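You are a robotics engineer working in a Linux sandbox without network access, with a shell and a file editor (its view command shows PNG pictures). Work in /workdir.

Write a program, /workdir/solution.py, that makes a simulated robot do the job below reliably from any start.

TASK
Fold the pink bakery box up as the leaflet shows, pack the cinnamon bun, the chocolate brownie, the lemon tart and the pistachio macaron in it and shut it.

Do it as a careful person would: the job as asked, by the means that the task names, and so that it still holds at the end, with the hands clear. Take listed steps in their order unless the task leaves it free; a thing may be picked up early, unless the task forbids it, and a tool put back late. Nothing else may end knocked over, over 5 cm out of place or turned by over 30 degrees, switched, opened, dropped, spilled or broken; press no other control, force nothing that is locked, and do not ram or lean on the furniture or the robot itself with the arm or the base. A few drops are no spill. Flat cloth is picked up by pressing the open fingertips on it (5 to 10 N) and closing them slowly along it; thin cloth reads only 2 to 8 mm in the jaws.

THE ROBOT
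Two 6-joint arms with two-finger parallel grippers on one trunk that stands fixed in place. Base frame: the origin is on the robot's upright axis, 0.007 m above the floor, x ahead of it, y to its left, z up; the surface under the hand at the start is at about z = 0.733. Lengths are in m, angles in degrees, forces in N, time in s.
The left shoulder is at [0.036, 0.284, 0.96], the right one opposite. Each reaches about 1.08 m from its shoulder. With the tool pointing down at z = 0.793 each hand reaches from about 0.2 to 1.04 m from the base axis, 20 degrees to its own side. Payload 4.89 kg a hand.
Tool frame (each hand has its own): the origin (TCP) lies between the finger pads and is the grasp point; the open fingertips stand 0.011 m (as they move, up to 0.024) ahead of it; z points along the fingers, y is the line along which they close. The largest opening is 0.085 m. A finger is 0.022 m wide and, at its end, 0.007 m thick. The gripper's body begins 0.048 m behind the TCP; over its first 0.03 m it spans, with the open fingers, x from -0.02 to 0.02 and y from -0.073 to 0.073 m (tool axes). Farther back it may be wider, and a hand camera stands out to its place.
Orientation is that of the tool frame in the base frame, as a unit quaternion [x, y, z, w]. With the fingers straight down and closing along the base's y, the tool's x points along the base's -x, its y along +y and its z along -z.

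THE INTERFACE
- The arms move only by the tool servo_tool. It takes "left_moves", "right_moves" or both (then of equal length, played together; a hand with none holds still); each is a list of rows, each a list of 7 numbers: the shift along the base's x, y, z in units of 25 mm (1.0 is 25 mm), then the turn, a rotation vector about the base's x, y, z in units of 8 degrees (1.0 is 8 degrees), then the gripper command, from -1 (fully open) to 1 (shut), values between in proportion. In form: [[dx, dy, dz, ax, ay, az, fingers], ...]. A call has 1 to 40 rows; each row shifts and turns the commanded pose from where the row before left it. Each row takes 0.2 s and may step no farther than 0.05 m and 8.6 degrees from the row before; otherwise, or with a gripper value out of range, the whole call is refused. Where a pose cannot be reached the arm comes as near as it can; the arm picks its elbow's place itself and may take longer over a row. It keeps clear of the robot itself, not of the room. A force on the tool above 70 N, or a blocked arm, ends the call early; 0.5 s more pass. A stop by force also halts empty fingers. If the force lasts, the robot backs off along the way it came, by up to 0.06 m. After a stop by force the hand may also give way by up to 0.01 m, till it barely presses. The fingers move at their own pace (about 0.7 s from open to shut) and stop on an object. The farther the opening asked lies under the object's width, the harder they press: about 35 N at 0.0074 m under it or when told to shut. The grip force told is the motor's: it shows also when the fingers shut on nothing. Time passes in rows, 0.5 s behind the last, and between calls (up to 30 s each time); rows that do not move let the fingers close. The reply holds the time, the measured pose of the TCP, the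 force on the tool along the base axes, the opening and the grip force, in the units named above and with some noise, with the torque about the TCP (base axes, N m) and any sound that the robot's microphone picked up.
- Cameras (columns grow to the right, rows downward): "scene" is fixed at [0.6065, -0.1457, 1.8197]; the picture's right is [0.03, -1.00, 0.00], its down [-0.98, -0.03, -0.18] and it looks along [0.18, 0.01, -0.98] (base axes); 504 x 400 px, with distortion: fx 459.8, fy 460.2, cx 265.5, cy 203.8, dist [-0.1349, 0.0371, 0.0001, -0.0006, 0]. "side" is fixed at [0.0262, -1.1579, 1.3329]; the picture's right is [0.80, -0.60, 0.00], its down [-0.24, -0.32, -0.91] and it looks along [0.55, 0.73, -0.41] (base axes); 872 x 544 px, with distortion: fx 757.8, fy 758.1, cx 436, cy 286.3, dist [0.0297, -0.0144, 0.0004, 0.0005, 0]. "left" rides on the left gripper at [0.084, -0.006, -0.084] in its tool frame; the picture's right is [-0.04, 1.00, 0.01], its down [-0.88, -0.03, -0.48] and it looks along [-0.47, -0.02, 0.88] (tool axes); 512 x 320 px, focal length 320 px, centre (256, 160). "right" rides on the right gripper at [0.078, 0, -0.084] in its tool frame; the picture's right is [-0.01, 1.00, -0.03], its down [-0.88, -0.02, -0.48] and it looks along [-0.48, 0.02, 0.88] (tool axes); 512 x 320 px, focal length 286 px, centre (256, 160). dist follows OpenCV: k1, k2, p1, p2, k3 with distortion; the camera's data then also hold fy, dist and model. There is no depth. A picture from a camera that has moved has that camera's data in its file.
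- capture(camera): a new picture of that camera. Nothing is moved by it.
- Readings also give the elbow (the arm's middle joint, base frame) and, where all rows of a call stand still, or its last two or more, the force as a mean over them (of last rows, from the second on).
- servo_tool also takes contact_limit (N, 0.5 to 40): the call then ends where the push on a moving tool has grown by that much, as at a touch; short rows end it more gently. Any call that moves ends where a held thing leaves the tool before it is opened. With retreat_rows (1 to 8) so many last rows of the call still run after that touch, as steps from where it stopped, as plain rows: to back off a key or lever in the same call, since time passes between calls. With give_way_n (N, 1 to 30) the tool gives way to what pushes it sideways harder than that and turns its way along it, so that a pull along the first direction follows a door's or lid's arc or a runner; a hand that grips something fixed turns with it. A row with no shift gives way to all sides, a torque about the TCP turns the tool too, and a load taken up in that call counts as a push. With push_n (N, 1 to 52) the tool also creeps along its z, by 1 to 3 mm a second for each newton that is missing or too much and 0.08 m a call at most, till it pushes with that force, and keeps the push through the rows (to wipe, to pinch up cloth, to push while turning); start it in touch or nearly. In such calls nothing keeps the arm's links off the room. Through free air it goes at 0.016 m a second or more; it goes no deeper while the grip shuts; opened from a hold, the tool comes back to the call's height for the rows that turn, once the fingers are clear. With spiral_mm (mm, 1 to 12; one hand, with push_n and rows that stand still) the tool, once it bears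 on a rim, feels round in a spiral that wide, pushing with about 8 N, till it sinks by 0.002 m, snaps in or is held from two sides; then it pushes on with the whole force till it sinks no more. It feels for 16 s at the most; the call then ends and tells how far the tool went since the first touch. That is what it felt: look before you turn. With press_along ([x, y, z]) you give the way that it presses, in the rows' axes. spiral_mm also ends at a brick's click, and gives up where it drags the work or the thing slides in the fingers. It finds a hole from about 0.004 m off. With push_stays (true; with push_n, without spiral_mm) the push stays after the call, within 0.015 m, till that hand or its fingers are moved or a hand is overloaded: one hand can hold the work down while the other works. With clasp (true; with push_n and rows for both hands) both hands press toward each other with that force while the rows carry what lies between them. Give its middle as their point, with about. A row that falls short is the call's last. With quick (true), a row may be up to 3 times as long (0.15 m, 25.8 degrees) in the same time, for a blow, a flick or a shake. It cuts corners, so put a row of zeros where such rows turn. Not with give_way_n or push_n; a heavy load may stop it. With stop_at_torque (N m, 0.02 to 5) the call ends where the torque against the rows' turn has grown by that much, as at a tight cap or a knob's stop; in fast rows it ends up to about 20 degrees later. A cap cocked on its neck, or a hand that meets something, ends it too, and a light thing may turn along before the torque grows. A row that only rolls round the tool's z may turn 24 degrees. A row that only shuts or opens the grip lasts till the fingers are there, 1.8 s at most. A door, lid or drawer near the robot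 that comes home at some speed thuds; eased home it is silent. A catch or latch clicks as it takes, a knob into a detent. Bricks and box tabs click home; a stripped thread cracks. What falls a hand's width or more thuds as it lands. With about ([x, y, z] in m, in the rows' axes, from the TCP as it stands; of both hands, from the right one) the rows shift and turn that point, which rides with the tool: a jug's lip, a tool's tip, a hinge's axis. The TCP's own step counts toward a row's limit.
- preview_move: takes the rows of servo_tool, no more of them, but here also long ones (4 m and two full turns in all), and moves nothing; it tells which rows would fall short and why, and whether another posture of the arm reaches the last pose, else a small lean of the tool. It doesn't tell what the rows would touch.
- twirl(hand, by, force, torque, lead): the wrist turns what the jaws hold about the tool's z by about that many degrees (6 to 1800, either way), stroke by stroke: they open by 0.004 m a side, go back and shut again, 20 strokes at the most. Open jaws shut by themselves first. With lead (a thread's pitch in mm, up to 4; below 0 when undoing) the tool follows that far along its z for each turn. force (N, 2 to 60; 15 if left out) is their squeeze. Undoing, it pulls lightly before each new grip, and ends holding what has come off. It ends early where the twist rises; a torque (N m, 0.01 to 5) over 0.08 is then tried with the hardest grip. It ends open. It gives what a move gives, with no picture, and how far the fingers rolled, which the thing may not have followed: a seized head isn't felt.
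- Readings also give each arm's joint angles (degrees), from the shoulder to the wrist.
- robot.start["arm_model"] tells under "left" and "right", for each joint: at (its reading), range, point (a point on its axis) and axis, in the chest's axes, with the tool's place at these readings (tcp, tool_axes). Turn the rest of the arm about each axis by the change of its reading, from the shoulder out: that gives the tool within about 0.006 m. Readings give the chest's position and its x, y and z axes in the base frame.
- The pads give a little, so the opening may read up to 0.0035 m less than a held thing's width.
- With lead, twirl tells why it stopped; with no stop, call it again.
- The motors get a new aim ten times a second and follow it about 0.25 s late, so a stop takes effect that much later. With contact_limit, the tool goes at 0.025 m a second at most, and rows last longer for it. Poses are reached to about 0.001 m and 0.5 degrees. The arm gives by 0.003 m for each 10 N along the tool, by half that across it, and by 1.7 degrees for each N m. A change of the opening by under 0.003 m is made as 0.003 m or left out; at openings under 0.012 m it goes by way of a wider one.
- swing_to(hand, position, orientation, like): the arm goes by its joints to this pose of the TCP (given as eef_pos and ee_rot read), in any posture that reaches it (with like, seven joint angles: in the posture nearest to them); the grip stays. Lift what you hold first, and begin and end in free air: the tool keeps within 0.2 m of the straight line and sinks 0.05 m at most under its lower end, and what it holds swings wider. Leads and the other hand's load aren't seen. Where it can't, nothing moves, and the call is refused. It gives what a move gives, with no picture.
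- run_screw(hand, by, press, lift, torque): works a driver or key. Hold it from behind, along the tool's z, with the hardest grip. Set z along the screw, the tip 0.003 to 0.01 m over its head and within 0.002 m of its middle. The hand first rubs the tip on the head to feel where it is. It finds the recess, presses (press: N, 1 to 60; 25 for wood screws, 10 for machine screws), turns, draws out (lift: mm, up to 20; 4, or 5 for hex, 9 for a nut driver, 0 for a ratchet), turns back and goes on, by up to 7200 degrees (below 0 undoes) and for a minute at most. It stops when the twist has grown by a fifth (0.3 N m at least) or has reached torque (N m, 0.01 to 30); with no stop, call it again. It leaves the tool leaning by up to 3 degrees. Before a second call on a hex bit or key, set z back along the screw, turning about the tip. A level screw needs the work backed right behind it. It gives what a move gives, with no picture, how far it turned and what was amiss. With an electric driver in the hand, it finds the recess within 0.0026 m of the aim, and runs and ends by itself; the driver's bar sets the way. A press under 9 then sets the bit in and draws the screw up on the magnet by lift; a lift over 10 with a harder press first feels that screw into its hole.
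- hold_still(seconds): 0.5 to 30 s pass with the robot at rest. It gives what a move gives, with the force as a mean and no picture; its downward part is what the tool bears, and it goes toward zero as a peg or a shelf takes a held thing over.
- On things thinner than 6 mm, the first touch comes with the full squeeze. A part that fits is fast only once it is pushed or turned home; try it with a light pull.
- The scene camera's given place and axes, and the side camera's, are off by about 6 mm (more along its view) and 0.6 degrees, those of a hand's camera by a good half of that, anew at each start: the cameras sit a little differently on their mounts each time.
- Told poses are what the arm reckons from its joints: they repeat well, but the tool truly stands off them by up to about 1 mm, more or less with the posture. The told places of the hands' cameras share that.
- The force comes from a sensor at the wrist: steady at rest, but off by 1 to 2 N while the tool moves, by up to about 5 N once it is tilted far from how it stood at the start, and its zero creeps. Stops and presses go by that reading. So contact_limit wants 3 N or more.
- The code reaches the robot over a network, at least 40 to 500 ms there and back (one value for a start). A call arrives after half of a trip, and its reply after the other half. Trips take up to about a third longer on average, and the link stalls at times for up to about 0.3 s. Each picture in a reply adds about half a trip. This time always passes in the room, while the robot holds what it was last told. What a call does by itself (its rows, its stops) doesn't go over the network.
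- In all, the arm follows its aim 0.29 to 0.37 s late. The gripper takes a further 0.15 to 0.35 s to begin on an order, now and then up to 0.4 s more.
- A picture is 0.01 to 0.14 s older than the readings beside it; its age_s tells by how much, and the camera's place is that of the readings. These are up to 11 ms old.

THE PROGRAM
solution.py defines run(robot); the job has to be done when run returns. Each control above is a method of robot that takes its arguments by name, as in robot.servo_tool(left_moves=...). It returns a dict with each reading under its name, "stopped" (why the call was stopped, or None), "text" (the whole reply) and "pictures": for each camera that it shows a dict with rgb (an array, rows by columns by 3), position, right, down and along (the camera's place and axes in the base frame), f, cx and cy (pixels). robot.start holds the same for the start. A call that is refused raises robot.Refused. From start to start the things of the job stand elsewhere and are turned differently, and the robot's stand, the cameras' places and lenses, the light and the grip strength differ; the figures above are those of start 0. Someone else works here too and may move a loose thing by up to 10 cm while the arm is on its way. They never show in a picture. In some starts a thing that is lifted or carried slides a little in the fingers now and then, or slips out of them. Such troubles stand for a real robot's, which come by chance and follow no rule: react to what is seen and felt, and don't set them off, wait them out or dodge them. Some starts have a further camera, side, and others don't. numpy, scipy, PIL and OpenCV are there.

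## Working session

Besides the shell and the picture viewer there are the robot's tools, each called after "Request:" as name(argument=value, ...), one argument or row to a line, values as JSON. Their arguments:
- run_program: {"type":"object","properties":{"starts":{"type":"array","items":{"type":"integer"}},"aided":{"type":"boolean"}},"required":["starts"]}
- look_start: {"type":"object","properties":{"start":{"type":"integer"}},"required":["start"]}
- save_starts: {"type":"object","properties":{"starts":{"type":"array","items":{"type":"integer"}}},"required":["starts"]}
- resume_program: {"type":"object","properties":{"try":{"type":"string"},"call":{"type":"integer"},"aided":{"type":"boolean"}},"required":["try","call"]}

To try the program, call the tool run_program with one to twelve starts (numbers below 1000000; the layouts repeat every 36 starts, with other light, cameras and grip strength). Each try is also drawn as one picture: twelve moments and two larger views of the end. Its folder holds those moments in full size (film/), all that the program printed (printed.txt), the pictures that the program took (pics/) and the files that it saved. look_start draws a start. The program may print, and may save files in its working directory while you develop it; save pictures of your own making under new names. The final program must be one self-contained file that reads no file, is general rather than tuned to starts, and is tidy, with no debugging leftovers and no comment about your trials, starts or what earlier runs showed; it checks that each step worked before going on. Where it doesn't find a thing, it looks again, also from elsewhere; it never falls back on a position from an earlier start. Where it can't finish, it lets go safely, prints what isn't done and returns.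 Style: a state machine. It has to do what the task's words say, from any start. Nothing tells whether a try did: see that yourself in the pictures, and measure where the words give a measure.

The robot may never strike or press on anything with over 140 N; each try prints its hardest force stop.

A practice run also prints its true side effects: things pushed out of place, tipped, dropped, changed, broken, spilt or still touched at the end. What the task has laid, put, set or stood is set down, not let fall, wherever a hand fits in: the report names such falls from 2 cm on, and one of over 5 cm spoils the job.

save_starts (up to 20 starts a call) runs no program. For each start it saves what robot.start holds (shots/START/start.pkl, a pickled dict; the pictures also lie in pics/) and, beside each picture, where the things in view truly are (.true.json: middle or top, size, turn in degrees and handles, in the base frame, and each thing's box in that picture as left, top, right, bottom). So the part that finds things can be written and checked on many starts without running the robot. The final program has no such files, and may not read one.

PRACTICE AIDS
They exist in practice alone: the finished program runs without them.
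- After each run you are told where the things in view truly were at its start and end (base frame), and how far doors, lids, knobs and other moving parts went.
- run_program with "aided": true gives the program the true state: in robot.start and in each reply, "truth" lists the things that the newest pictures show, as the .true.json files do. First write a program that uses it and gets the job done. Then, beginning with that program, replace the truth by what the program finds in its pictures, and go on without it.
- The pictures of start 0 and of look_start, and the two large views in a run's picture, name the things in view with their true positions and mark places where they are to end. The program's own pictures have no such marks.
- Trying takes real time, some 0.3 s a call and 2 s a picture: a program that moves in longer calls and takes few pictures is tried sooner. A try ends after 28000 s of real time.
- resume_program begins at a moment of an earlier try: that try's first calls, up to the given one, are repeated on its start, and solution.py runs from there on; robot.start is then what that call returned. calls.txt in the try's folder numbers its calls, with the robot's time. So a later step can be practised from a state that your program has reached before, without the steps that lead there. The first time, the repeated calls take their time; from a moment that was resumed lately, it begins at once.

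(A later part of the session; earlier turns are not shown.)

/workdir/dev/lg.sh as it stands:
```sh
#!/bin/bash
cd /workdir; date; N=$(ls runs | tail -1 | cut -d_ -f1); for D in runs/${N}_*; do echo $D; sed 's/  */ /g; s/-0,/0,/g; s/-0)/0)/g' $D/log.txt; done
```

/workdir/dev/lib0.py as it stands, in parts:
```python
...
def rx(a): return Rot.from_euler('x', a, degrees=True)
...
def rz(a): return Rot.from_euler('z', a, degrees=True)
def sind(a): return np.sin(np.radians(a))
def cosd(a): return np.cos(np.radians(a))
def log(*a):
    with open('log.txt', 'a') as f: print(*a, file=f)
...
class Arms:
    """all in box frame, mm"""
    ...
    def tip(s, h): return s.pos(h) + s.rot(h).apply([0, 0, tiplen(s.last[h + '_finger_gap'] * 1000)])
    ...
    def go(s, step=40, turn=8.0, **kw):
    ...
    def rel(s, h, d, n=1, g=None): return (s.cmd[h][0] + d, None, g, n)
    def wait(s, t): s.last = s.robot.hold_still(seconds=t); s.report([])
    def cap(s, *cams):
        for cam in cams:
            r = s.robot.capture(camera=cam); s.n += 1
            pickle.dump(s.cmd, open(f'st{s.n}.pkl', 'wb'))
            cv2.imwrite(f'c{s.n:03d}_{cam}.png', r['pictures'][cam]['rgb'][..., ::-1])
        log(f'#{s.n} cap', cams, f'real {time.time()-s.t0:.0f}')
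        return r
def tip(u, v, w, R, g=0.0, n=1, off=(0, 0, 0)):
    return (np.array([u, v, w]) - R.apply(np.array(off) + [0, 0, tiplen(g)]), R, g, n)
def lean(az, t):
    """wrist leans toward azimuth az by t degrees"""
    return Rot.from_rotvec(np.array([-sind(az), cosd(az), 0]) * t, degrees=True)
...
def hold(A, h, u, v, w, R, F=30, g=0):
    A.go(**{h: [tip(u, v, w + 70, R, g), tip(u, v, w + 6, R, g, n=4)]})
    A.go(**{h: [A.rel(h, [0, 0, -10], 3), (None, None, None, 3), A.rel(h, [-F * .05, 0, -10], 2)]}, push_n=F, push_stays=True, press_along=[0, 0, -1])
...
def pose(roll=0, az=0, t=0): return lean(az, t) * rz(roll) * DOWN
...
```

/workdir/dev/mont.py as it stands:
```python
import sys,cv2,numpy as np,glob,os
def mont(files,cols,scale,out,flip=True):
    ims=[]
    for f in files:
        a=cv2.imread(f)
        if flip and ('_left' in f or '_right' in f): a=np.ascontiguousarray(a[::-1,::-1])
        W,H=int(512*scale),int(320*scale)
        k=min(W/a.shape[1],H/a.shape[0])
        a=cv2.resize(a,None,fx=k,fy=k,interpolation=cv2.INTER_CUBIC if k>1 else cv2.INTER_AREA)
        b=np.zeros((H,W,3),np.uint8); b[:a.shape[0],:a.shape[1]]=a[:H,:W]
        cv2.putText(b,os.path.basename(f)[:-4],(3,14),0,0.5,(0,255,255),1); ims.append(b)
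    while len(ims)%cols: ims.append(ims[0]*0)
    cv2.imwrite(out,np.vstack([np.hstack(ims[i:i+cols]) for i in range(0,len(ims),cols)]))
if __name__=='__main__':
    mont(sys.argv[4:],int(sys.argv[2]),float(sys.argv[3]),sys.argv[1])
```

Request:
resume_program(
  try="023_start0",
  call=126,
  aided=true,
)

```text
start 0: the program ran to its end; ended at 332 s after 16 calls; force stops 0; side effects: bakebox is still touched; bakebox front is still touched; bakebox inner is still touched; picture: runs/025_start0/film.png
truly, at the start (base frame, m): pink bakery box middle [0.749, -0.244, 0.734], turned 167.0 degrees; cinnamon bun middle [0.841, 0.051, 0.758], turned -176.0 degrees; pink bakery box inside top [0.748, -0.246, 0.736], turned 167.0 degrees; chocolate brownie middle [0.775, 0.102, 0.756], turned -14.0 degrees; lemon tart middle [0.697, 0.066, 0.755], turned -113.0 degrees; pistachio macaron middle [0.918, 0.107, 0.757], turned 52.0 degrees; pink bakery box right side middle [0.638, -0.219, 0.734], turned to 0.0 degrees (shut 90.0, open 0.0); pink bakery box right back ear middle [0.613, -0.334, 0.734], turned to 0.0 degrees (shut 90.0, open 0.0); pink bakery box back wall middle [0.723, -0.359, 0.734], turned to -0.0 degrees (shut 90.0, open 0.0); pink bakery box right front ear middle [0.664, -0.105, 0.734], turned to -0.0 degrees (shut 90.0, open 0.0); pink bakery box right lid wing middle [0.597, -0.451, 0.734], turned to 0.0 degrees (shut 90.0, open 0.0); pink bakery box lid middle [0.698, -0.47, 0.734], turned to 0.0 degrees (shut 90.0, open 0.0); pink bakery box front wall middle [0.775, -0.129, 0.734], turned to -0.0 degrees (shut 90.0, open 0.0); pink bakery box left side middle [0.859, -0.269, 0.734], turned to 0.0 degrees (shut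 90.0, open 0.0); pink bakery box left back ear middle [0.833, -0.384, 0.734], turned to 0.0 degrees (shut 90.0, open 0.0); pink bakery box wall top middle [0.781, -0.1, 0.734], turned to -0.0 degrees (shut 90.0, open 0.0)
truly, at the end (base frame, m): pink bakery box middle [0.751, -0.23, 0.772], turned 167.0 degrees; cinnamon bun middle [0.841, 0.051, 0.758], turned -176.0 degrees; pink bakery box inside top [0.75, -0.232, 0.773], turned 167.0 degrees; chocolate brownie middle [0.775, 0.102, 0.756], turned -14.0 degrees; lemon tart middle [0.697, 0.066, 0.755], turned -113.0 degrees; pistachio macaron middle [0.918, 0.107, 0.757], turned 52.0 degrees; pink bakery box wall top middle [0.772, -0.152, 0.842], turned to 61.6 degrees (shut 90.0, open 0.0); pink bakery box inner wall middle [0.768, -0.168, 0.82], turned to 82.4 degrees (shut 90.0, open 0.0); pink bakery box front wall middle [0.772, -0.146, 0.814], turned to 86.3 degrees (shut 90.0, open 0.0); pink bakery box left side middle [0.836, -0.254, 0.793], turned to 89.0 degrees (shut 90.0, open 0.0); pink bakery box right front ear middle [0.715, -0.138, 0.817], turned to 89.3 degrees (shut 90.0, open 0.0); pink bakery box left front ear middle [0.827, -0.163, 0.81], turned to 89.3 degrees (shut 90.0, open 0.0); pink bakery box left back ear middle [0.787, -0.336, 0.778], turned to 83.0 degrees (shut 90.0, open 0.0); pink bakery box right side middle [0.666, -0.216, 0.803], turned to 89.0 degrees (shut 90.0, open 0.0); pink bakery box back wall middle [0.724, -0.344, 0.752], turned to 3.7 degrees (shut 90.0, open 0.0); pink bakery box right back ear middle [0.674, -0.31, 0.785], turned to 85.1 degrees (shut 90.0, open 0.0)
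truly, parts that move: pink bakery box right side turns from 90 (shut) to 0 (open) degrees: 0 at the start, 0 to 91.6 on the way, 89 at the end; pink bakery box right back ear turns from 90 (shut) to 0 (open) degrees: 0 at the start, 0 to 85.2 on the way, 85.1 at the end; pink bakery box back wall turns from 90 (shut) to 0 (open) degrees: -0 at the start, -0.2 to 3.7 on the way, 3.7 at the end; pink bakery box right front ear turns from 90 (shut) to 0 (open) degrees: -0 at the start, -0 to 89.6 on the way, 89.3 at the end; pink bakery box right lid wing turns from 90 (shut) to 0 (open) degrees: 0 at the start, 0 to 0 on the way, 0 at the end; pink bakery box lid turns from 90 (shut) to 0 (open) degrees: 0 at the start, 0 to 0 on the way, 0 at the end; pink bakery box front wall turns from 90 (shut) to 0 (open) degrees: -0 at the start, -0 to 90 on the way, 86.3 at the end; pink bakery box left side turns from 90 (shut) to 0 (open) degrees: 0 at the start, 0 to 91.6 on the way, 89 at the end
```

```bash
/workdir/dev/lg.sh | cut -c1-260; cd /workdir; python3 dev/mont.py v/a.png 2 1.5 runs/025_start0/c*.png
```

```text
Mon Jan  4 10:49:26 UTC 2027
runs/025_start0
#127 309s R(0,-92,108) F(1,0,0) g61/0 [0,-1,2 0 0] FW90 IW110 LBE83 LFE90 LS92 RBE85 RFE90 RS92 WT70
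#128 312s R(46,25,46) F(2,0,0) g0/28 [-1,-1,2 0 0] 
#129 cap ('right',) real 12
#130 314s R(64,95,70) F(2,0,0) g0/28 [0,-1,2 0 0] 
#131 317s R(65,95,64) F(2,1,0) g0/25 STOP [-1,-1,2 0 0] 
bout the tool's z of: [250.0, -90.0]
chest position: [0.0, 0.0002, 0.9599]
chest axes: [[1.0, 0.0, 0.0], [0.0, 1.0, 0.0], [0.0, 0.0, 1.0]]
stopped in row 8 (right hand): the force on the tool changed by as much as was asked; the commanded pose now lies on the row's line, as far along as the tool got
#132 318s R(65,95,64) F(2,1,1) g0/25 STOP 
bout the tool's z of: [250.0, -90.0]
chest position: [0.0, 0.0002, 0.9599]
chest axes: [[1.0, 0.0, 0.0], [0.0, 1.0, 0.0], [0.0, 0.0, 1.0]]
stopped in row 5 (right hand): the force on the tool changed by as much as was asked; the commanded pose now lies on the row's line, as far along as the tool got
#133 320s R(65,95,64) F(2,2,1) g0/25 STOP 
bout the tool's z of: [250.0, -90.0]
chest position: [0.0, 0.0002, 0.9599]
chest axes: [[1.0, 0.0, 0.0], [0.0, 1.0, 0.0], [0.0, 0.0, 1.0]]
stopped in row 6 (right hand): the force on the tool changed by as much as was asked; the commanded pose now lies on the row's line, as far along as the tool got
#134 322s R(65,95,64) F(2,2,1) g0/25 STOP 
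bout the tool's z of: [250.0, -90.0]
chest position: [0.0, 0.0002, 0.9599]
chest axes: [[1.0, 0.0, 0.0], [0.0, 1.0, 0.0], [0.0, 0.0, 1.0]]
stopped in row 5 (right hand): the force on the tool changed by as much as was asked; the commanded pose now lies on the row's line, as far along as the tool got
#135 323s R(65,95,64) F(0,0,10) g0/25 
#136 cap ('right',) real 39
#137 326s R(46,25,45) F(3,1,0) g0/28 
#138 cap ('right',) real 47
#139 329s L(0,88,17) F(-1,-1,2) g30/0 [0,6,2 0 0] FW88 IW88 LS90 RS90 WT68
#140 331s 
#141 332s L(0,88,81) F(0,0,0) g30/1 [-1,14,40 0 11] BW4 FW86 IW83 WT62
#142 cap ('left',) real 58
```

View /workdir/v/a.png

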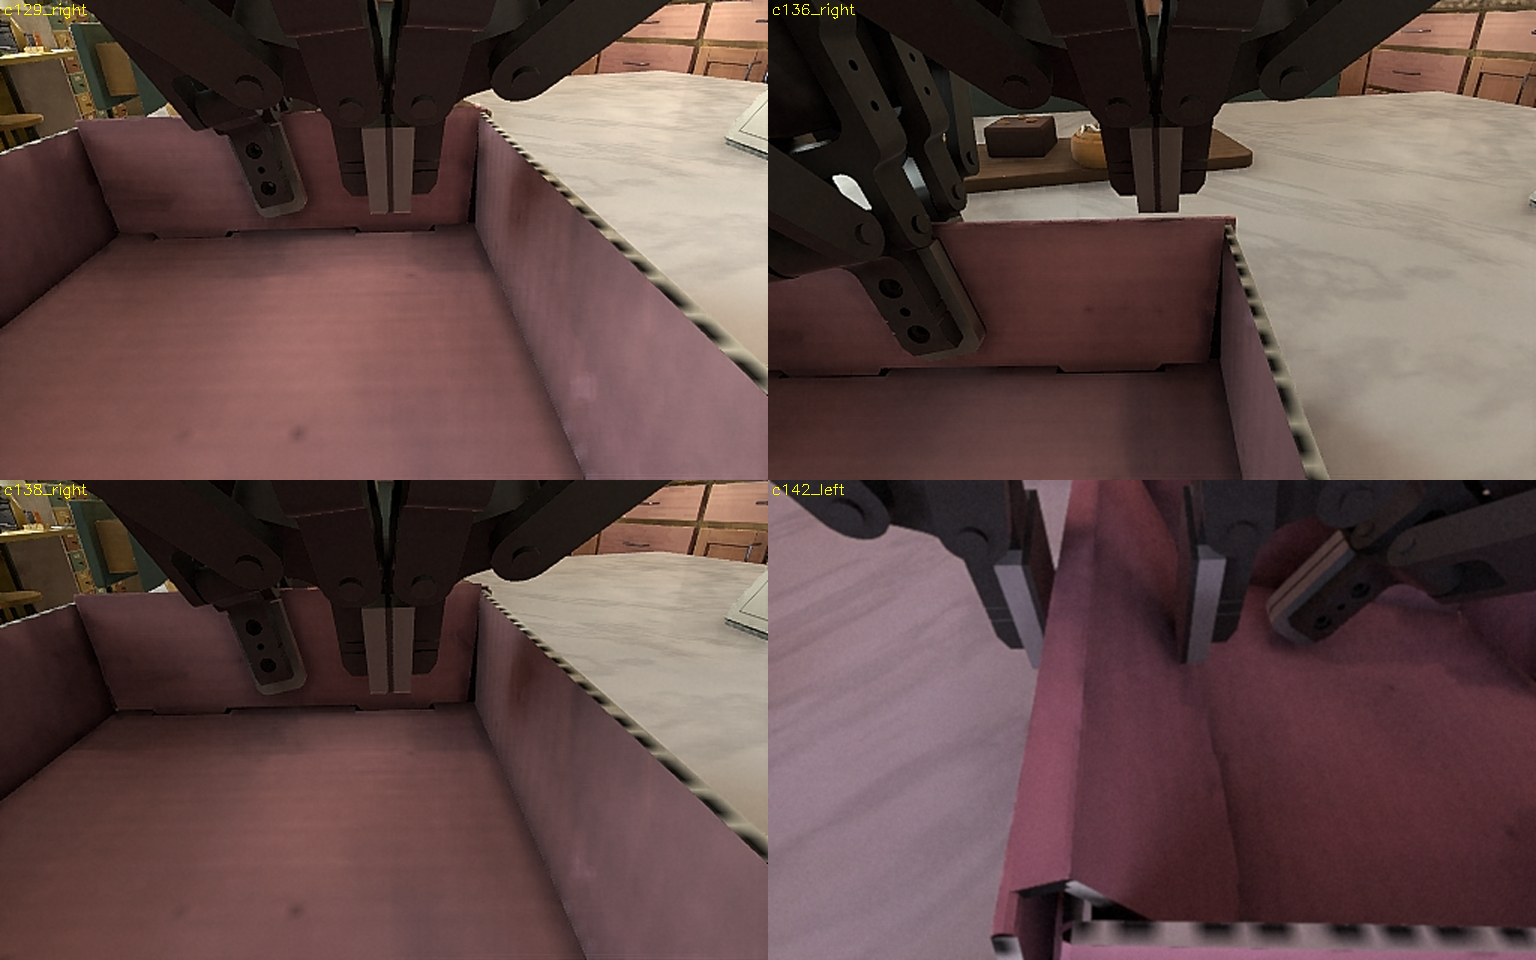

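```bash
cd /workdir/dev; cat > e15.py <<'E'
def run(robot):
    A = Arms(robot, [0.749,-0.244,0.7325], -13, resume=('023_start0',126))
    R=pose(0,180,12)
    B=lambda v,w,g=85,n=1,t=0: tip(0,v,w,lean(90,t)*R,g,n=n,off=(0,g/2,0))
    A.go(right=[A.rel('right',[0,0,70],5)])
    Q=pose(90,-90,35)
    A.go(right=[tip(40,-20,110,Q,0,n=5),tip(64,25,85,Q,0,n=3),tip(64,94.5,85,Q,0,n=3),tip(64,94.5,64,Q,0,n=3)])
    for F in range(5):
        A.go(right=[A.rel('right',[0,0,-4],2)])
    A.go(right=[tip(64,94.5,85,Q,0,n=3),tip(64,25,85,Q,0,n=3),tip(45,25,45,Q,0,n=5)]); A.cap('right')
    A.go(left=[B(125,16,75,3),B(125,16,75,2)]); A.wait(1)
    A.go(left=[B(125,100,75,3)]); A.cap('left')
E
cat lib0.py e15.py > ../solution.py
```

```text
(no output)
```

Request:
resume_program(
  try="023_start0",
  call=126,
  aided=true,
)

```text
start 0: the program ran to its end; ended at 326 s after 13 calls; force stops 0; side effects: none; picture: runs/026_start0/film.png
truly, at the start (base frame, m): pink bakery box middle [0.749, -0.244, 0.734], turned 167.0 degrees; cinnamon bun middle [0.841, 0.051, 0.758], turned -176.0 degrees; pink bakery box inside top [0.748, -0.246, 0.736], turned 167.0 degrees; chocolate brownie middle [0.775, 0.102, 0.756], turned -14.0 degrees; lemon tart middle [0.697, 0.066, 0.755], turned -113.0 degrees; pistachio macaron middle [0.918, 0.107, 0.757], turned 52.0 degrees; pink bakery box right side middle [0.638, -0.219, 0.734], turned to 0.0 degrees (shut 90.0, open 0.0); pink bakery box right back ear middle [0.613, -0.334, 0.734], turned to 0.0 degrees (shut 90.0, open 0.0); pink bakery box back wall middle [0.723, -0.359, 0.734], turned to -0.0 degrees (shut 90.0, open 0.0); pink bakery box right front ear middle [0.664, -0.105, 0.734], turned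 to -0.0 degrees (shut 90.0, open 0.0); pink bakery box right lid wing middle [0.597, -0.451, 0.734], turned to 0.0 degrees (shut 90.0, open 0.0); pink bakery box lid middle [0.698, -0.47, 0.734], turned to 0.0 degrees (shut 90.0, open 0.0); pink bakery box front wall middle [0.775, -0.129, 0.734], turned to -0.0 degrees (shut 90.0, open 0.0); pink bakery box left side middle [0.859, -0.269, 0.734], turned to 0.0 degrees (shut 90.0, open 0.0); pink bakery box left back ear middle [0.833, -0.384, 0.734], turned to 0.0 degrees (shut 90.0, open 0.0); pink bakery box wall top middle [0.781, -0.1, 0.734], turned to -0.0 degrees (shut 90.0, open 0.0)
truly, at the end (base frame, m): pink bakery box middle [0.749, -0.245, 0.734], turned 167.0 degrees; cinnamon bun middle [0.841, 0.051, 0.758], turned -176.0 degrees; pink bakery box inside top [0.748, -0.247, 0.736], turned 167.0 degrees; chocolate brownie middle [0.775, 0.102, 0.756], turned -14.0 degrees; lemon tart middle [0.697, 0.066, 0.755], turned -113.0 degrees; pistachio macaron middle [0.918, 0.107, 0.757], turned 52.0 degrees; pink bakery box left side middle [0.832, -0.264, 0.761], turned to 91.4 degrees (shut 90.0, open 0.0); pink bakery box wall top middle [0.768, -0.159, 0.788], turned to 80.4 degrees (shut 90.0, open 0.0); pink bakery box inner wall middle [0.768, -0.162, 0.762], turned to 98.7 degrees (shut 90.0, open 0.0); pink bakery box front wall middle [0.769, -0.155, 0.761], turned to 89.6 degrees (shut 90.0, open 0.0); pink bakery box left front ear middle [0.823, -0.171, 0.76], turned to 89.6 degrees (shut 90.0, open 0.0); pink bakery box left back ear middle [0.784, -0.347, 0.76], turned to 83.0 degrees (shut 90.0, open 0.0); pink bakery box right side middle [0.665, -0.226, 0.761], turned to 91.4 degrees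 (shut 90.0, open 0.0); pink bakery box right back ear middle [0.673, -0.321, 0.76], turned to 85.1 degrees (shut 90.0, open 0.0); pink bakery box back wall middle [0.722, -0.36, 0.734], turned to -0.0 degrees (shut 90.0, open 0.0); pink bakery box lid middle [0.697, -0.471, 0.734], turned to 0.0 degrees (shut 90.0, open 0.0)
truly, parts that move: pink bakery box right side turns from 90 (shut) to 0 (open) degrees: 0 at the start, 0 to 91.6 on the way, 91.4 at the end; pink bakery box right back ear turns from 90 (shut) to 0 (open) degrees: 0 at the start, 0 to 85.2 on the way, 85.1 at the end; pink bakery box back wall turns from 90 (shut) to 0 (open) degrees: -0 at the start, -0.5 to -0 on the way, -0 at the end; pink bakery box right front ear turns from 90 (shut) to 0 (open) degrees: -0 at the start, -0 to 89.6 on the way, 89.6 at the end; pink bakery box right lid wing turns from 90 (shut) to 0 (open) degrees: 0 at the start, 0 to 0 on the way, 0 at the end; pink bakery box lid turns from 90 (shut) to 0 (open) degrees: 0 at the start, 0 to 0 on the way, 0 at the end; pink bakery box front wall turns from 90 (shut) to 0 (open) degrees: -0 at the start, -0 to 90 on the way, 89.6 at the end; pink bakery box left side turns from 90 (shut) to 0 (open) degrees: 0 at the start, 0 to 91.6 on the way, 91.4 at the end
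```

```bash
/workdir/dev/lg.sh | cut -c1-260; cd /workdir; python3 dev/mont.py v/a.png 2 1.2 runs/026_start0/c*.png
```

```text
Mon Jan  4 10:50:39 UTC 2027
runs/026_start0
#127 309s R(-1,-92,108) F(1,0,0) g61/0 [-1,-1,2 0 0] FW90 IW110 LBE83 LFE90 LS92 RBE85 RFE90 RS92 WT70
#128 313s R(64,94,64) F(2,1,0) g0/24 
#129 314s R(64,94,64) F(0,0,7) g0/25 
#130 315s R(64,94,64) F(-2,0,15) g0/25 
#131 316s R(64,94,64) F(-3,-2,21) g0/25 
#132 317s R(64,94,64) F(-5,-3,28) g0/24 IW109 WT71
#133 318s R(65,93,62) F(-6,-5,33) g0/25 [0,-1,2 0 0] IW99 WT81
 TEXT ['heard: click, click']
#134 321s R(45,25,46) F(2,0,0) g0/28 
#135 cap ('right',) real 31
#136 323s L(-1,87,16) F(-1,0,0) g75/0 
#137 325s 
#138 326s L(-1,87,100) F(-1,0,0) g75/0 
#139 cap ('left',) real 38
```

```bash
cd /workdir; python3 dev/mont.py v/a.png 2 1.7 runs/003_start0/pics/002_right.png runs/003_start0/pics/004_right.png
```

```text
(no output)
```

View /workdir/v/a.png

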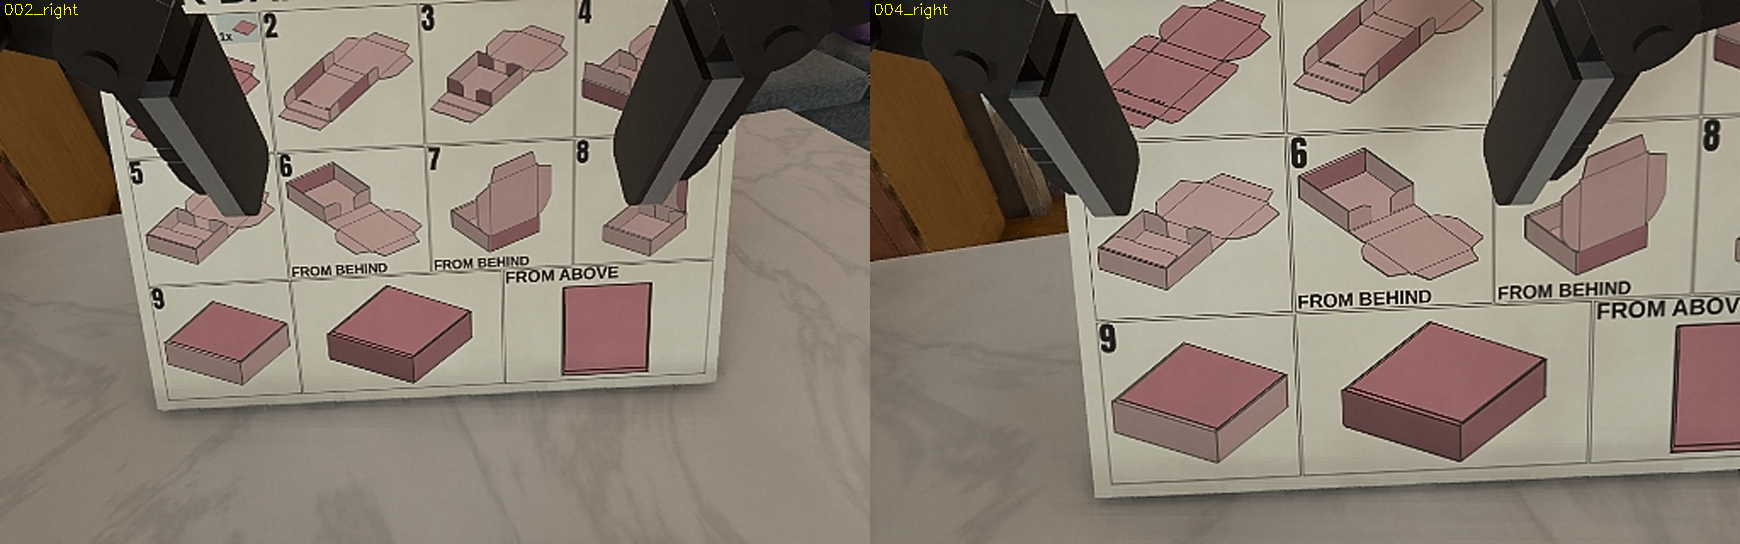

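```bash
cd /workdir/dev; cat > e16.py <<'E'
U,V,W=np.eye(3)
def reframe(A,d,yaw):
    r=rz(yaw).inv()
    A.c=A.c+A.R.apply(d); A.R=A.R*rz(yaw)
    A.cmd={h:(r.apply(p-d),r*q,g) for h,(p,q,g) in A.cmd.items()}
    log('frame',list(A.c/1000),A.R.as_euler('xyz',degrees=True)[2])
def lidaxes(b): return np.array([0,-cosd(b),sind(b)]), np.array([0,sind(b),cosd(b)])
O=np.array([0,-91.5,1.5])
def behind(b,s,t,n=1,back=0):
    es,en=lidaxes(b)
    return tip(*(O+s*es-(1.5+back)*en),pose(90,-90,t),0,n=n,off=(-11,0,0))
def backwall(A):
    p,q,g=A.cmd['left']; F=np.array([0,93.,0])
    tilt=lambda a:(F+rx(-a).apply(p-F),rx(-a)*q,g)
    A.go(left=[tilt(a) for a in np.linspace(3,26,8)])
    w=behind(17,252,50,4)
    A.go(right=[(w[0]+[0,-70,0],*w[1:]),w]); A.cap('side')
    A.go(left=[tilt(a) for a in np.linspace(23,0,8)]); A.cap('side')
    for bs in ((25,33,41,49),(57,65,73,81),(89,95),(100,),(104,)):
        A.go(right=[behind(b,np.interp(b,(17,50),(252,245)),np.interp(b,(50,90),(50,25))) for b in bs])
    A.wait(8)
    A.go(right=[behind(b,245,np.interp(b,(50,90),(50,25))) for b in (95,85,75,65,55,45,35)]+[behind(30,310,50),behind(55,330,40)])
def crease(A,sg,b0=28,end=174):
    r0=46 if sg else 47; lap=13
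    def at(b,th,psi,gam,g,n=1,out=0):
        es,en=lidaxes(b)
        H,ea,eh=(O+184*es+82*sg*U,sg*U,es) if sg else (O+226.5*es,es,-U)
        if not sg: gam=85
        D=lambda a: cosd(a)*ea+sind(a)*en
        t,d=D(psi),D(psi+90)
        z=-cosd(gam)*eh-sind(gam)*t; x=cosd(gam)*t-sind(gam)*eh
        C=H+r0*D(th)+1.5*D(th-90)-lap*D(max(th,psi))-out*d
        X=x if sg else -x
        return tip(*(C+11*x+g/2*d),Rot.from_matrix(np.c_[X,np.cross(z,X),z]),g,n=n)
    A.go(right=[at(65,0,45,15,58,3,40)])
    A.go(right=[at(b,0,45,15,58,1,40) for b in np.linspace(60,b0,7)]); A.cap('right')
    A.go(right=[at(b0,0,45,15,18,5)]); A.cap('right')
    A.go(right=[at(b0,a,45+a,15,18) for a in np.linspace(0,45,8)]); A.cap('right')
    A.go(right=[at(b0,a,90,15,18) for a in np.linspace(55,115,7)])
    A.go(right=[at(b0*(1-k),115+10*k,90,15+50*k,18) for k in np.linspace(.1,1,10)])
    A.go(right=[at(0,a,90,65,18) for a in np.linspace(135,end,6)]); A.cap('right')
    A.wait(10)
    A.go(right=[at(0,a,90,65,18) for a in (160,145,130)]+[at(b0*k,130-50*k,90,65,18+20*k) for k in np.linspace(.2,1,5)]+[at(b,80,90,65,38) for b in (40,52)])
    A.go(right=[A.rel('right',[0,0,60])])
def run(robot):
    A = Arms(robot, [0.749,-0.244,0.7325], -13, resume=('026_start0',133))
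    A.go(right=[A.rel('right',[0,-20,60],3),tip(0,-300,230,pose(90,-90,40))])
    p,q,g=A.cmd['left']; d=np.array([-40.,0,0])
    A.go(left=[(rz(-15).apply(p)+d+[0,0,1],rz(-15)*q,g,8)]); reframe(A,d,-15)
    A.go(right=[tip(0,-400,200,pose(90,-90,50))])
    backwall(A)
    if A.ang['BW']<30: return
    A.go(left=[A.rel('left',[0,0,0],3,30),A.rel('left',[0,0,0],2),A.rel('left',[0,0,80],3)])
    hold(A,'left',0,0,5,pose(-90,135,17),40)
    crease(A,-1); A.cap('side')
    if A.ang['RW']<60: return
    crease(A,1); crease(A,0); A.cap('side')
E
cat lib0.py e16.py > ../solution.py
```

```text
(no output)
```

Request:
resume_program(
  try="026_start0",
  call=133,
  aided=true,
)

```text
start 0: the program ran to its end; ended at 398 s after 33 calls; force stops 0; side effects: bakebox is still touched; picture: runs/027_start0/film.png
truly, at the start (base frame, m): pink bakery box middle [0.749, -0.244, 0.734], turned 167.0 degrees; cinnamon bun middle [0.841, 0.051, 0.758], turned -176.0 degrees; pink bakery box inside top [0.748, -0.246, 0.736], turned 167.0 degrees; chocolate brownie middle [0.775, 0.102, 0.756], turned -14.0 degrees; lemon tart middle [0.697, 0.066, 0.755], turned -113.0 degrees; pistachio macaron middle [0.918, 0.107, 0.757], turned 52.0 degrees; pink bakery box right side middle [0.638, -0.219, 0.734], turned to 0.0 degrees (shut 90.0, open 0.0); pink bakery box right back ear middle [0.613, -0.334, 0.734], turned to 0.0 degrees (shut 90.0, open 0.0); pink bakery box back wall middle [0.723, -0.359, 0.734], turned to -0.0 degrees (shut 90.0, open 0.0); pink bakery box right front ear middle [0.664, -0.105, 0.734], turned to -0.0 degrees (shut 90.0, open 0.0); pink bakery box right lid wing middle [0.597, -0.451, 0.734], turned to 0.0 degrees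 (shut 90.0, open 0.0); pink bakery box lid middle [0.698, -0.47, 0.734], turned to 0.0 degrees (shut 90.0, open 0.0); pink bakery box front wall middle [0.775, -0.129, 0.734], turned to -0.0 degrees (shut 90.0, open 0.0); pink bakery box left side middle [0.859, -0.269, 0.734], turned to 0.0 degrees (shut 90.0, open 0.0); pink bakery box left back ear middle [0.833, -0.384, 0.734], turned to 0.0 degrees (shut 90.0, open 0.0); pink bakery box wall top middle [0.781, -0.1, 0.734], turned to -0.0 degrees (shut 90.0, open 0.0)
truly, at the end (base frame, m): pink bakery box middle [0.717, -0.237, 0.734], turned 162.0 degrees; cinnamon bun middle [0.841, 0.051, 0.758], turned -176.0 degrees; pink bakery box inside top [0.717, -0.239, 0.736], turned 162.0 degrees; chocolate brownie middle [0.775, 0.102, 0.756], turned -14.0 degrees; lemon tart middle [0.697, 0.066, 0.755], turned -113.0 degrees; pistachio macaron middle [0.918, 0.107, 0.757], turned 52.0 degrees; pink bakery box right side middle [0.635, -0.21, 0.761], turned to 90.5 degrees (shut 90.0, open 0.0); pink bakery box inner wall middle [0.744, -0.156, 0.762], turned to 98.9 degrees (shut 90.0, open 0.0); pink bakery box front wall middle [0.746, -0.15, 0.761], turned to 89.6 degrees (shut 90.0, open 0.0); pink bakery box wall top middle [0.745, -0.153, 0.788], turned to 80.2 degrees (shut 90.0, open 0.0); pink bakery box right front ear middle [0.691, -0.135, 0.76], turned to 89.6 degrees (shut 90.0, open 0.0); pink bakery box left side middle [0.8, -0.264, 0.761], turned to 89.5 degrees (shut 90.0, open 0.0); pink bakery box right back ear middle [0.635, -0.305, 0.76], turned to 86.4 degrees (shut 90.0, open 0.0); pink bakery box left front ear middle [0.799, -0.171, 0.761], turned to 89.6 degrees (shut 90.0,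 open 0.0); pink bakery box left back ear middle [0.744, -0.341, 0.761], turned to 85.2 degrees (shut 90.0, open 0.0); pink bakery box back wall middle [0.681, -0.349, 0.734], turned to 0.0 degrees (shut 90.0, open 0.0)
truly, parts that move: pink bakery box right side turns from 90 (shut) to 0 (open) degrees: 0 at the start, 0 to 91.6 on the way, 90.5 at the end; pink bakery box right back ear turns from 90 (shut) to 0 (open) degrees: 0 at the start, 0 to 86.7 on the way, 86.4 at the end; pink bakery box back wall turns from 90 (shut) to 0 (open) degrees: -0 at the start, -0.5 to 36 on the way, 0 at the end; pink bakery box right front ear turns from 90 (shut) to 0 (open) degrees: -0 at the start, -0 to 89.9 on the way, 89.6 at the end; pink bakery box right lid wing turns from 90 (shut) to 0 (open) degrees: 0 at the start, 0 to 27.8 on the way, 7.8 at the end; pink bakery box lid turns from 90 (shut) to 0 (open) degrees: 0 at the start, -1.4 to 28 on the way, 2.4 at the end; pink bakery box front wall turns from 90 (shut) to 0 (open) degrees: -0 at the start, -0 to 90.4 on the way, 89.6 at the end; pink bakery box left side turns from 90 (shut) to 0 (open) degrees: 0 at the start, 0 to 91.6 on the way, 89.5 at the end
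```

```bash
/workdir/dev/lg.sh | cut -c1-260; cd /workdir; python3 dev/mont.py v/a.png 4 0.9 runs/027_start0/c*.png
```

```text
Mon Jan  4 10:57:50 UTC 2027
runs/027_start0
#134 323s R(0,-300,230) F(2,1,-1) g0/28 [0,-2,2 0 0] FW90 IW99 LBE83 LFE90 LS91 RBE85 RFE90 RS91 WT81
#135 325s L(-18,85,16) F(0,0,1) g10/15 [-41,-1,2 -15 0] 
frame [np.float64(0.7100251974085905), np.float64(-0.2350019578262454), np.float64(0.7325)] -27.999999999999996
#136 327s R(-1,-399,200) F(3,2,-1) g0/28 [0,-1,2 0 0] 
#137 329s L(-1,96,18) F(1,-1,1) g10/15 [-1,10,42 0 26] 
#138 332s R(-1,-340,66) F(2,1,-2) g0/28 [0,9,42 0 25] LID-1
#139 cap ('side',) real 35
#140 335s L(-1,88,17) F(0,0,0) g10/16 [0,-1,4 0 1] FLAP1 LID9
#141 cap ('side',) real 42
#142 337s R(-1,-261,177) F(2,1,-2) g0/25 LS90 FLAP3 LID26
#143 338s R(-2,-141,238) F(2,0,-1) g0/26 RS90 LID28
#144 340s R(-1,-81,241) F(2,0,-1) g0/25 [0,-1,4 0 0] 
#145 340s R(-1,-61,238) F(2,0,-1) g0/25 [0,-1,2 0 0] LID27
#146 341s R(-1,-43,235) F(1,0,-1) g0/25 
#147 350s LID24
#148 355s R(-1,-290,264) F(2,1,-2) g0/28 [0,-1,2 0 0] BW36 LBE85 RBE87 FLAP1
#149 358s L(-1,89,98) F(-1,-1,1) g30/0 [0,0,2 0 0] WT80 LID10
#150 362s L(-1,0,11) F(0,-1,1) g0/28 
#151 364s L(0,0,5) F(-6,0,38) g0/25 
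#152 369s R(-134,-178,161) F(1,1,-1) g58/0 [0,-1,2 0 0] 
#153 371s R(-134,-256,77) F(2,2,-2) g58/0 BW23
#154 cap ('right',) real 110
#155 373s R(-120,-249,89) F(2,1,-2) g18/0 
#156 cap ('right',) real 113
#157 376s R(-108,-237,112) F(-3,0,-1) g20/6 [1,0,2 1 0] BW26 RW28
#158 cap ('right',) real 118
#159 378s R(-77,-232,125) F(-2,-1,0) g19/2 STOP e commanded pose is now the measured one [6,1,2 8 0] BW27 RW19
#160 381s R(-54,-266,34) F(1,1,0) g18/0 [7,2,2 10 0] BW3 LID6 RW9
#161 382s R(-40,-266,11) F(1,1,0) g18/0 LID0 RW8
#162 cap ('right',) real 134
#163 393s 
#164 396s R(-72,-170,161) F(-1,0,2) g38/0 BW0 LID2
#165 398s R(-72,-170,221) F(-1,0,1) g38/0 
#166 cap ('side',) real 164
```

View /workdir/v/a.png

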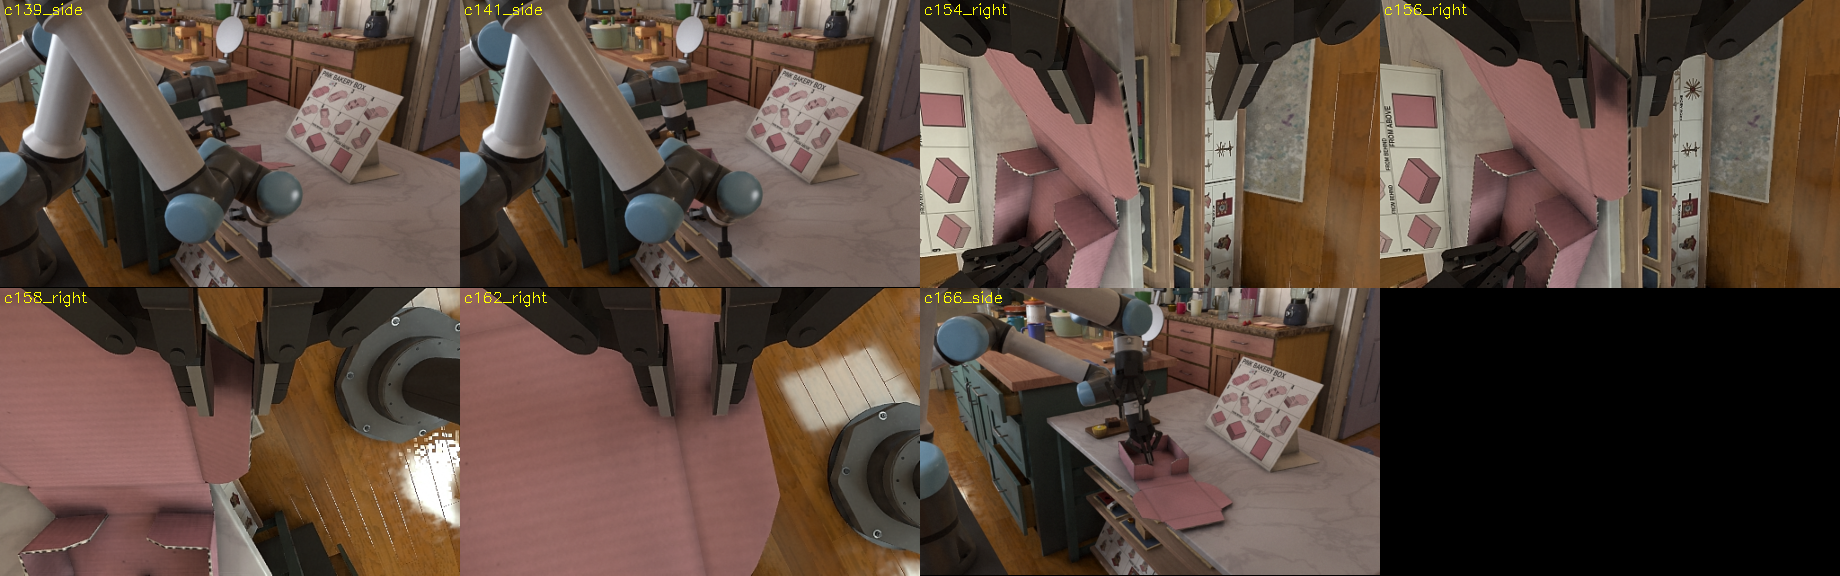

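```bash
cd /workdir/dev; python3 - <<'E'
s=open('e16.py').read()
s=s[:s.index('def crease')]
s+='''def twist(A,sg,b0=32):
    r0=46 if sg else 47
    def at(b,th,psi,g,n=1,out=0,lap=15):
        es,en=lidaxes(b); gam=15 if sg else 85
        H,ea,eh=(O+184*es+82*sg*U,sg*U,es) if sg else (O+226.5*es,es,-U)
        D=lambda a: cosd(a)*ea+sind(a)*en
        t,d=D(psi),D(psi+90)
        z=-cosd(gam)*eh-sind(gam)*t; x=cosd(gam)*t-sind(gam)*eh
        C=H+r0*D(th)+1.5*D(th-90)-lap*t-out*d
        X=x if sg else -x
        return tip(*(C+11*x+g/2*d),Rot.from_matrix(np.c_[X,np.cross(z,X),z]),g,n=n)
    A.go(right=[at(68,0,45,60,3,40)]+[at(b,0,45,60,1,40) for b in np.linspace(62,b0,7)])
    A.go(right=[at(b0,0,45,20,5)])
    A.go(right=[at(b0,th,psi,g,2) for th,psi,g in ((15,52,15),(30,60,12),(50,70,9),(70,82,6))])
    A.go(right=[at(b0,a,a+8,6) for a in (80,87,94,100)]); A.cap('right')
    A.go(right=[at(b0,a,np.interp(a,(50,100),(80,108)),g,2) for a,g in ((90,14),(75,24),(60,34),(45,44))])
    A.go(right=[at(b,45,80,44) for b in np.linspace(b0+5,68,5)])
def press(A,sg,end=174):
    H,ea,R,off=((82*sg,-235,1.5),sg*U,pose(90,-90,15),(11,0,0)) if sg else ((0,-318,1.5),-V,pose(0,180,10),(11,0,0))
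    D=lambda a: cosd(a)*ea+sind(a)*W
    def at(th,n=1,up=0): return tip(*(H+37*D(th)+1.5*D(th-90)+np.interp(th,(30,90,135),(26,13,7))*ea+up*W),R,0,n=n,off=off)
    A.go(right=[at(20,3,90),at(20,4)])
    for k in ((35,50,65),(80,95,110),(125,140,152),(162,170,end)):
        A.go(right=[at(a,2) for a in k])
    A.wait(10)
    A.go(right=[at(a) for a in (160,145,130,115,100,85,70)]+[at(70,3,70)])
def run(robot):
    A = Arms(robot, [0.7100251974085905,-0.2350019578262454,0.7325], -28, resume=('027_start0',148))
    A.go(left=[A.rel('left',[0,0,0],3,1),A.rel('left',[0,0,-8],3)])
    for sg in (-1,1,0): twist(A,sg)
    A.cap('side')
    if min(A.ang['RW'],A.ang['LW'])<25: return
    R=pose(90,-90,0)
    at=lambda b,n=1: tip(*(O+165*lidaxes(b)[0]+1.5*lidaxes(b)[1]),pose(0,90,min(b,15)),0,n=n,off=(0,-7,0))
    A.go(right=[A.rel('right',[0,0,30]),(at(55)[0]+[0,0,110],*at(55)[1:]),at(55,4)]+[at(b) for b in np.linspace(50,0,11)]+[at(-.5,10)])
    A.go(right=[A.rel('right',[0,0,90],4)])
    for sg in (-1,1,0): press(A,sg)
    A.cap('side')
'''
open('e17.py','w').write(s)
E
cat lib0.py e17.py > ../solution.py
```

```text
(no output)
```

Request:
resume_program(
  try="027_start0",
  call=148,
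  aided=true,
)

```text
start 0: the program ran to its end; ended at 488 s after 47 calls; force stops 0; side effects: bakebox front is still touched; bakebox inner is still touched; picture: runs/028_start0/film.png
truly, at the start (base frame, m): pink bakery box middle [0.749, -0.244, 0.734], turned 167.0 degrees; cinnamon bun middle [0.841, 0.051, 0.758], turned -176.0 degrees; pink bakery box inside top [0.748, -0.246, 0.736], turned 167.0 degrees; chocolate brownie middle [0.775, 0.102, 0.756], turned -14.0 degrees; lemon tart middle [0.697, 0.066, 0.755], turned -113.0 degrees; pistachio macaron middle [0.918, 0.107, 0.757], turned 52.0 degrees; pink bakery box right side middle [0.638, -0.219, 0.734], turned to 0.0 degrees (shut 90.0, open 0.0); pink bakery box right back ear middle [0.613, -0.334, 0.734], turned to 0.0 degrees (shut 90.0, open 0.0); pink bakery box back wall middle [0.723, -0.359, 0.734], turned to -0.0 degrees (shut 90.0, open 0.0); pink bakery box right front ear middle [0.664, -0.105, 0.734], turned to -0.0 degrees (shut 90.0, open 0.0); pink bakery box right lid wing middle [0.597, -0.451, 0.734], turned to 0.0 degrees (shut 90.0, open 0.0); pink bakery box lid middle [0.698, -0.47, 0.734], turned to 0.0 degrees (shut 90.0, open 0.0); pink bakery box front wall middle [0.775, -0.129, 0.734], turned to -0.0 degrees (shut 90.0, open 0.0); pink bakery box left side middle [0.859, -0.269, 0.734], turned to 0.0 degrees (shut 90.0, open 0.0); pink bakery box left back ear middle [0.833, -0.384, 0.734], turned to 0.0 degrees (shut 90.0, open 0.0); pink bakery box wall top middle [0.781, -0.1, 0.734], turned to -0.0 degrees (shut 90.0, open 0.0)
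truly, at the end (base frame, m): pink bakery box middle [0.709, -0.236, 0.734], turned 152.0 degrees; cinnamon bun middle [0.841, 0.051, 0.758], turned -176.0 degrees; pink bakery box inside top [0.709, -0.237, 0.736], turned 152.0 degrees; chocolate brownie middle [0.775, 0.102, 0.756], turned -14.0 degrees; pistachio macaron middle [0.918, 0.107, 0.757], turned 52.0 degrees; pink bakery box inner wall middle [0.75, -0.161, 0.762], turned to 99.2 degrees (shut 90.0, open 0.0); pink bakery box front wall middle [0.753, -0.155, 0.761], turned to 89.8 degrees (shut 90.0, open 0.0); pink bakery box wall top middle [0.751, -0.158, 0.788], turned to 81.2 degrees (shut 90.0, open 0.0); pink bakery box right front ear middle [0.701, -0.131, 0.761], turned to 89.6 degrees (shut 90.0, open 0.0); pink bakery box lid flap middle [0.562, -0.511, 0.764], turned to 101.3 degrees (shut 90.0, open 0.0); pink bakery box right side middle [0.633, -0.195, 0.761], turned to 90.3 degrees (shut 90.0, open 0.0); pink bakery box left side middle [0.786, -0.277, 0.761], turned to 89.3 degrees (shut 90.0, open 0.0); pink bakery box lid middle [0.6, -0.44, 0.739], turned to 2.8 degrees (shut 90.0, open 0.0); pink bakery box left lid wing middle [0.669, -0.479, 0.759], turned to 97.6 degrees (shut 90.0, open 0.0); pink bakery box right lid wing middle [0.529, -0.404, 0.759], turned to 96.2 degrees (shut 90.0, open 0.0); pink bakery box right back ear middle [0.617, -0.288, 0.761], turned to 86.5 degrees (shut 90.0, open 0.0)
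truly, parts that move: pink bakery box right side turns from 90 (shut) to 0 (open) degrees: 0 at the start, 0 to 91.4 on the way, 90.3 at the end; pink bakery box right back ear turns from 90 (shut) to 0 (open) degrees: 0 at the start, 0 to 86.7 on the way, 86.5 at the end; pink bakery box back wall turns from 90 (shut) to 0 (open) degrees: -0 at the start, -0.5 to 0.1 on the way, 0 at the end; pink bakery box right front ear turns from 90 (shut) to 0 (open) degrees: -0 at the start, -0 to 89.9 on the way, 89.6 at the end; pink bakery box right lid wing turns from 90 (shut) to 0 (open) degrees: 0 at the start, 0 to 161.1 on the way, 96.2 at the end; pink bakery box lid turns from 90 (shut) to 0 (open) degrees: 0 at the start, -1.4 to 28 on the way, 2.8 at the end; pink bakery box front wall turns from 90 (shut) to 0 (open) degrees: -0 at the start, -0 to 90.4 on the way, 89.8 at the end; pink bakery box left side turns from 90 (shut) to 0 (open) degrees: 0 at the start, 0 to 91.4 on the way, 89.3 at the end
```

```bash
/workdir/dev/lg.sh | cut -c1-260; cd /workdir; python3 dev/mont.py v/a.png 3 1 runs/028_start0/c*.png
```

```text
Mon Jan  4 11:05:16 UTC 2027
runs/028_start0
#149 357s L(0,88,16) F(-5,0,14) g9/34 [0,-1,2 0 0] FW90 IW99 LBE85 LFE90 LS90 FLAP1 RBE87 RFE90 RS90 WT81
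#150 362s R(-134,-252,88) F(2,2,-2) g60/0 LID8
#151 364s R(-118,-244,101) F(1,1,-2) g20/0 
#152 367s R(-97,-225,131) F(2,2,-3) g6/22 [2,-1,2 0 0] LID7 RW64
#153 369s R(-75,-223,132) F(2,2,-2) g5/20 RW94
#154 cap ('right',) real 33
#155 371s R(-94,-229,125) F(2,1,-1) g44/0 RW47
#156 373s R(-94,-131,183) F(0,0,0) g44/0 
#157 376s R(131,-251,89) F(2,2,0) g60/0 [0,-1,2 0 0] 
#158 378s R(117,-244,100) F(2,2,-1) g20/0 
#159 380s R(95,-225,131) F(4,2,-2) g9/12 [-1,-2,2 -1 0] LID6 LW60
#160 383s R(73,-224,132) F(4,2,-2) g8/7 [-4,-2,2 -1 0] LW89
#161 cap ('right',) real 64
#162 385s R(91,-229,125) F(2,2,-1) g44/0 [-1,-2,2 -1 0] LID7 LW45
#163 387s R(92,-131,182) F(0,0,0) g44/0 [0,-1,2 0 0] 
#164 393s R(9,-330,129) F(1,0,0) g60/0 
#165 394s R(9,-311,134) F(1,0,-1) g20/0 
#166 397s R(9,-278,156) F(-1,-1,3) g7/2 STOP e commanded pose is now the measured one [-1,0,2 0 0] FLAP60 LID15
#167 399s R(9,-261,148) F(-1,-1,4) g6/1 [0,0,2 0 0] FLAP93 LID14
#168 cap ('right',) real 96
#169 402s R(9,-280,148) F(-1,1,1) g44/0 [0,-1,2 0 0] FLAP47 LID10
#170 404s R(9,-160,231) F(-2,1,3) g44/0 
#171 cap ('side',) real 106
#172 412s R(-2,-249,4) F(0,0,1) g0/27 LID0
#173 414s R(-3,-249,94) F(0,0,0) g0/27 LID4
#174 418s R(-146,-224,18) F(1,1,0) g0/27 [0,-1,2 0 0] 
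#175 420s R(-120,-224,40) F(0,0,0) g0/27 
#176 422s R(-84,-224,42) F(-2,0,2) g0/27 [4,0,2 2 0] LID-0 RW85
#177 424s R(-59,-224,27) F(-1,0,4) g0/27 [2,-1,2 1 0] RW134
#178 426s R(-54,-223,14) F(2,0,6) g0/27 RW160
#179 436s 
#180 439s R(-117,-223,111) F(1,0,-1) g0/27 [0,-1,2 0 0] LID2 RW96
#181 442s R(140,-223,18) F(1,1,0) g0/27 
#182 444s R(115,-224,39) F(3,0,0) g0/27 [-1,0,2 -1 0] LID4 LW47
#183 446s R(79,-224,42) F(4,-1,1) g0/26 [-4,-1,2 -3 0] LID0 LW85
#184 448s R(55,-223,27) F(2,1,5) g0/26 [-3,-1,2 -2 0] LW137
#185 450s R(50,-223,14) F(0,0,6) g0/27 LW162
#186 460s [-3,-1,2 -1 0] LW163
#187 463s R(111,-223,111) F(1,1,-1) g0/27 [0,-1,2 0 0] LID2 LW98
#188 467s R(9,-379,17) F(0,0,0) g0/27 
#189 469s R(8,-353,38) F(0,-1,0) g0/27 [-1,0,2 0 0] FLAP59
#190 471s R(9,-318,40) F(1,-2,0) g0/26 [0,0,2 0 0] FLAP106
#191 473s R(9,-294,25) F(1,-1,2) g0/27 [0,-1,2 0 0] FLAP145 LID0
#192 475s R(9,-289,11) F(0,1,3) g0/27 FLAP169
#193 485s 
#194 488s R(8,-350,109) F(0,0,-1) g0/26 FLAP101 LID3
#195 cap ('side',) real 276
```

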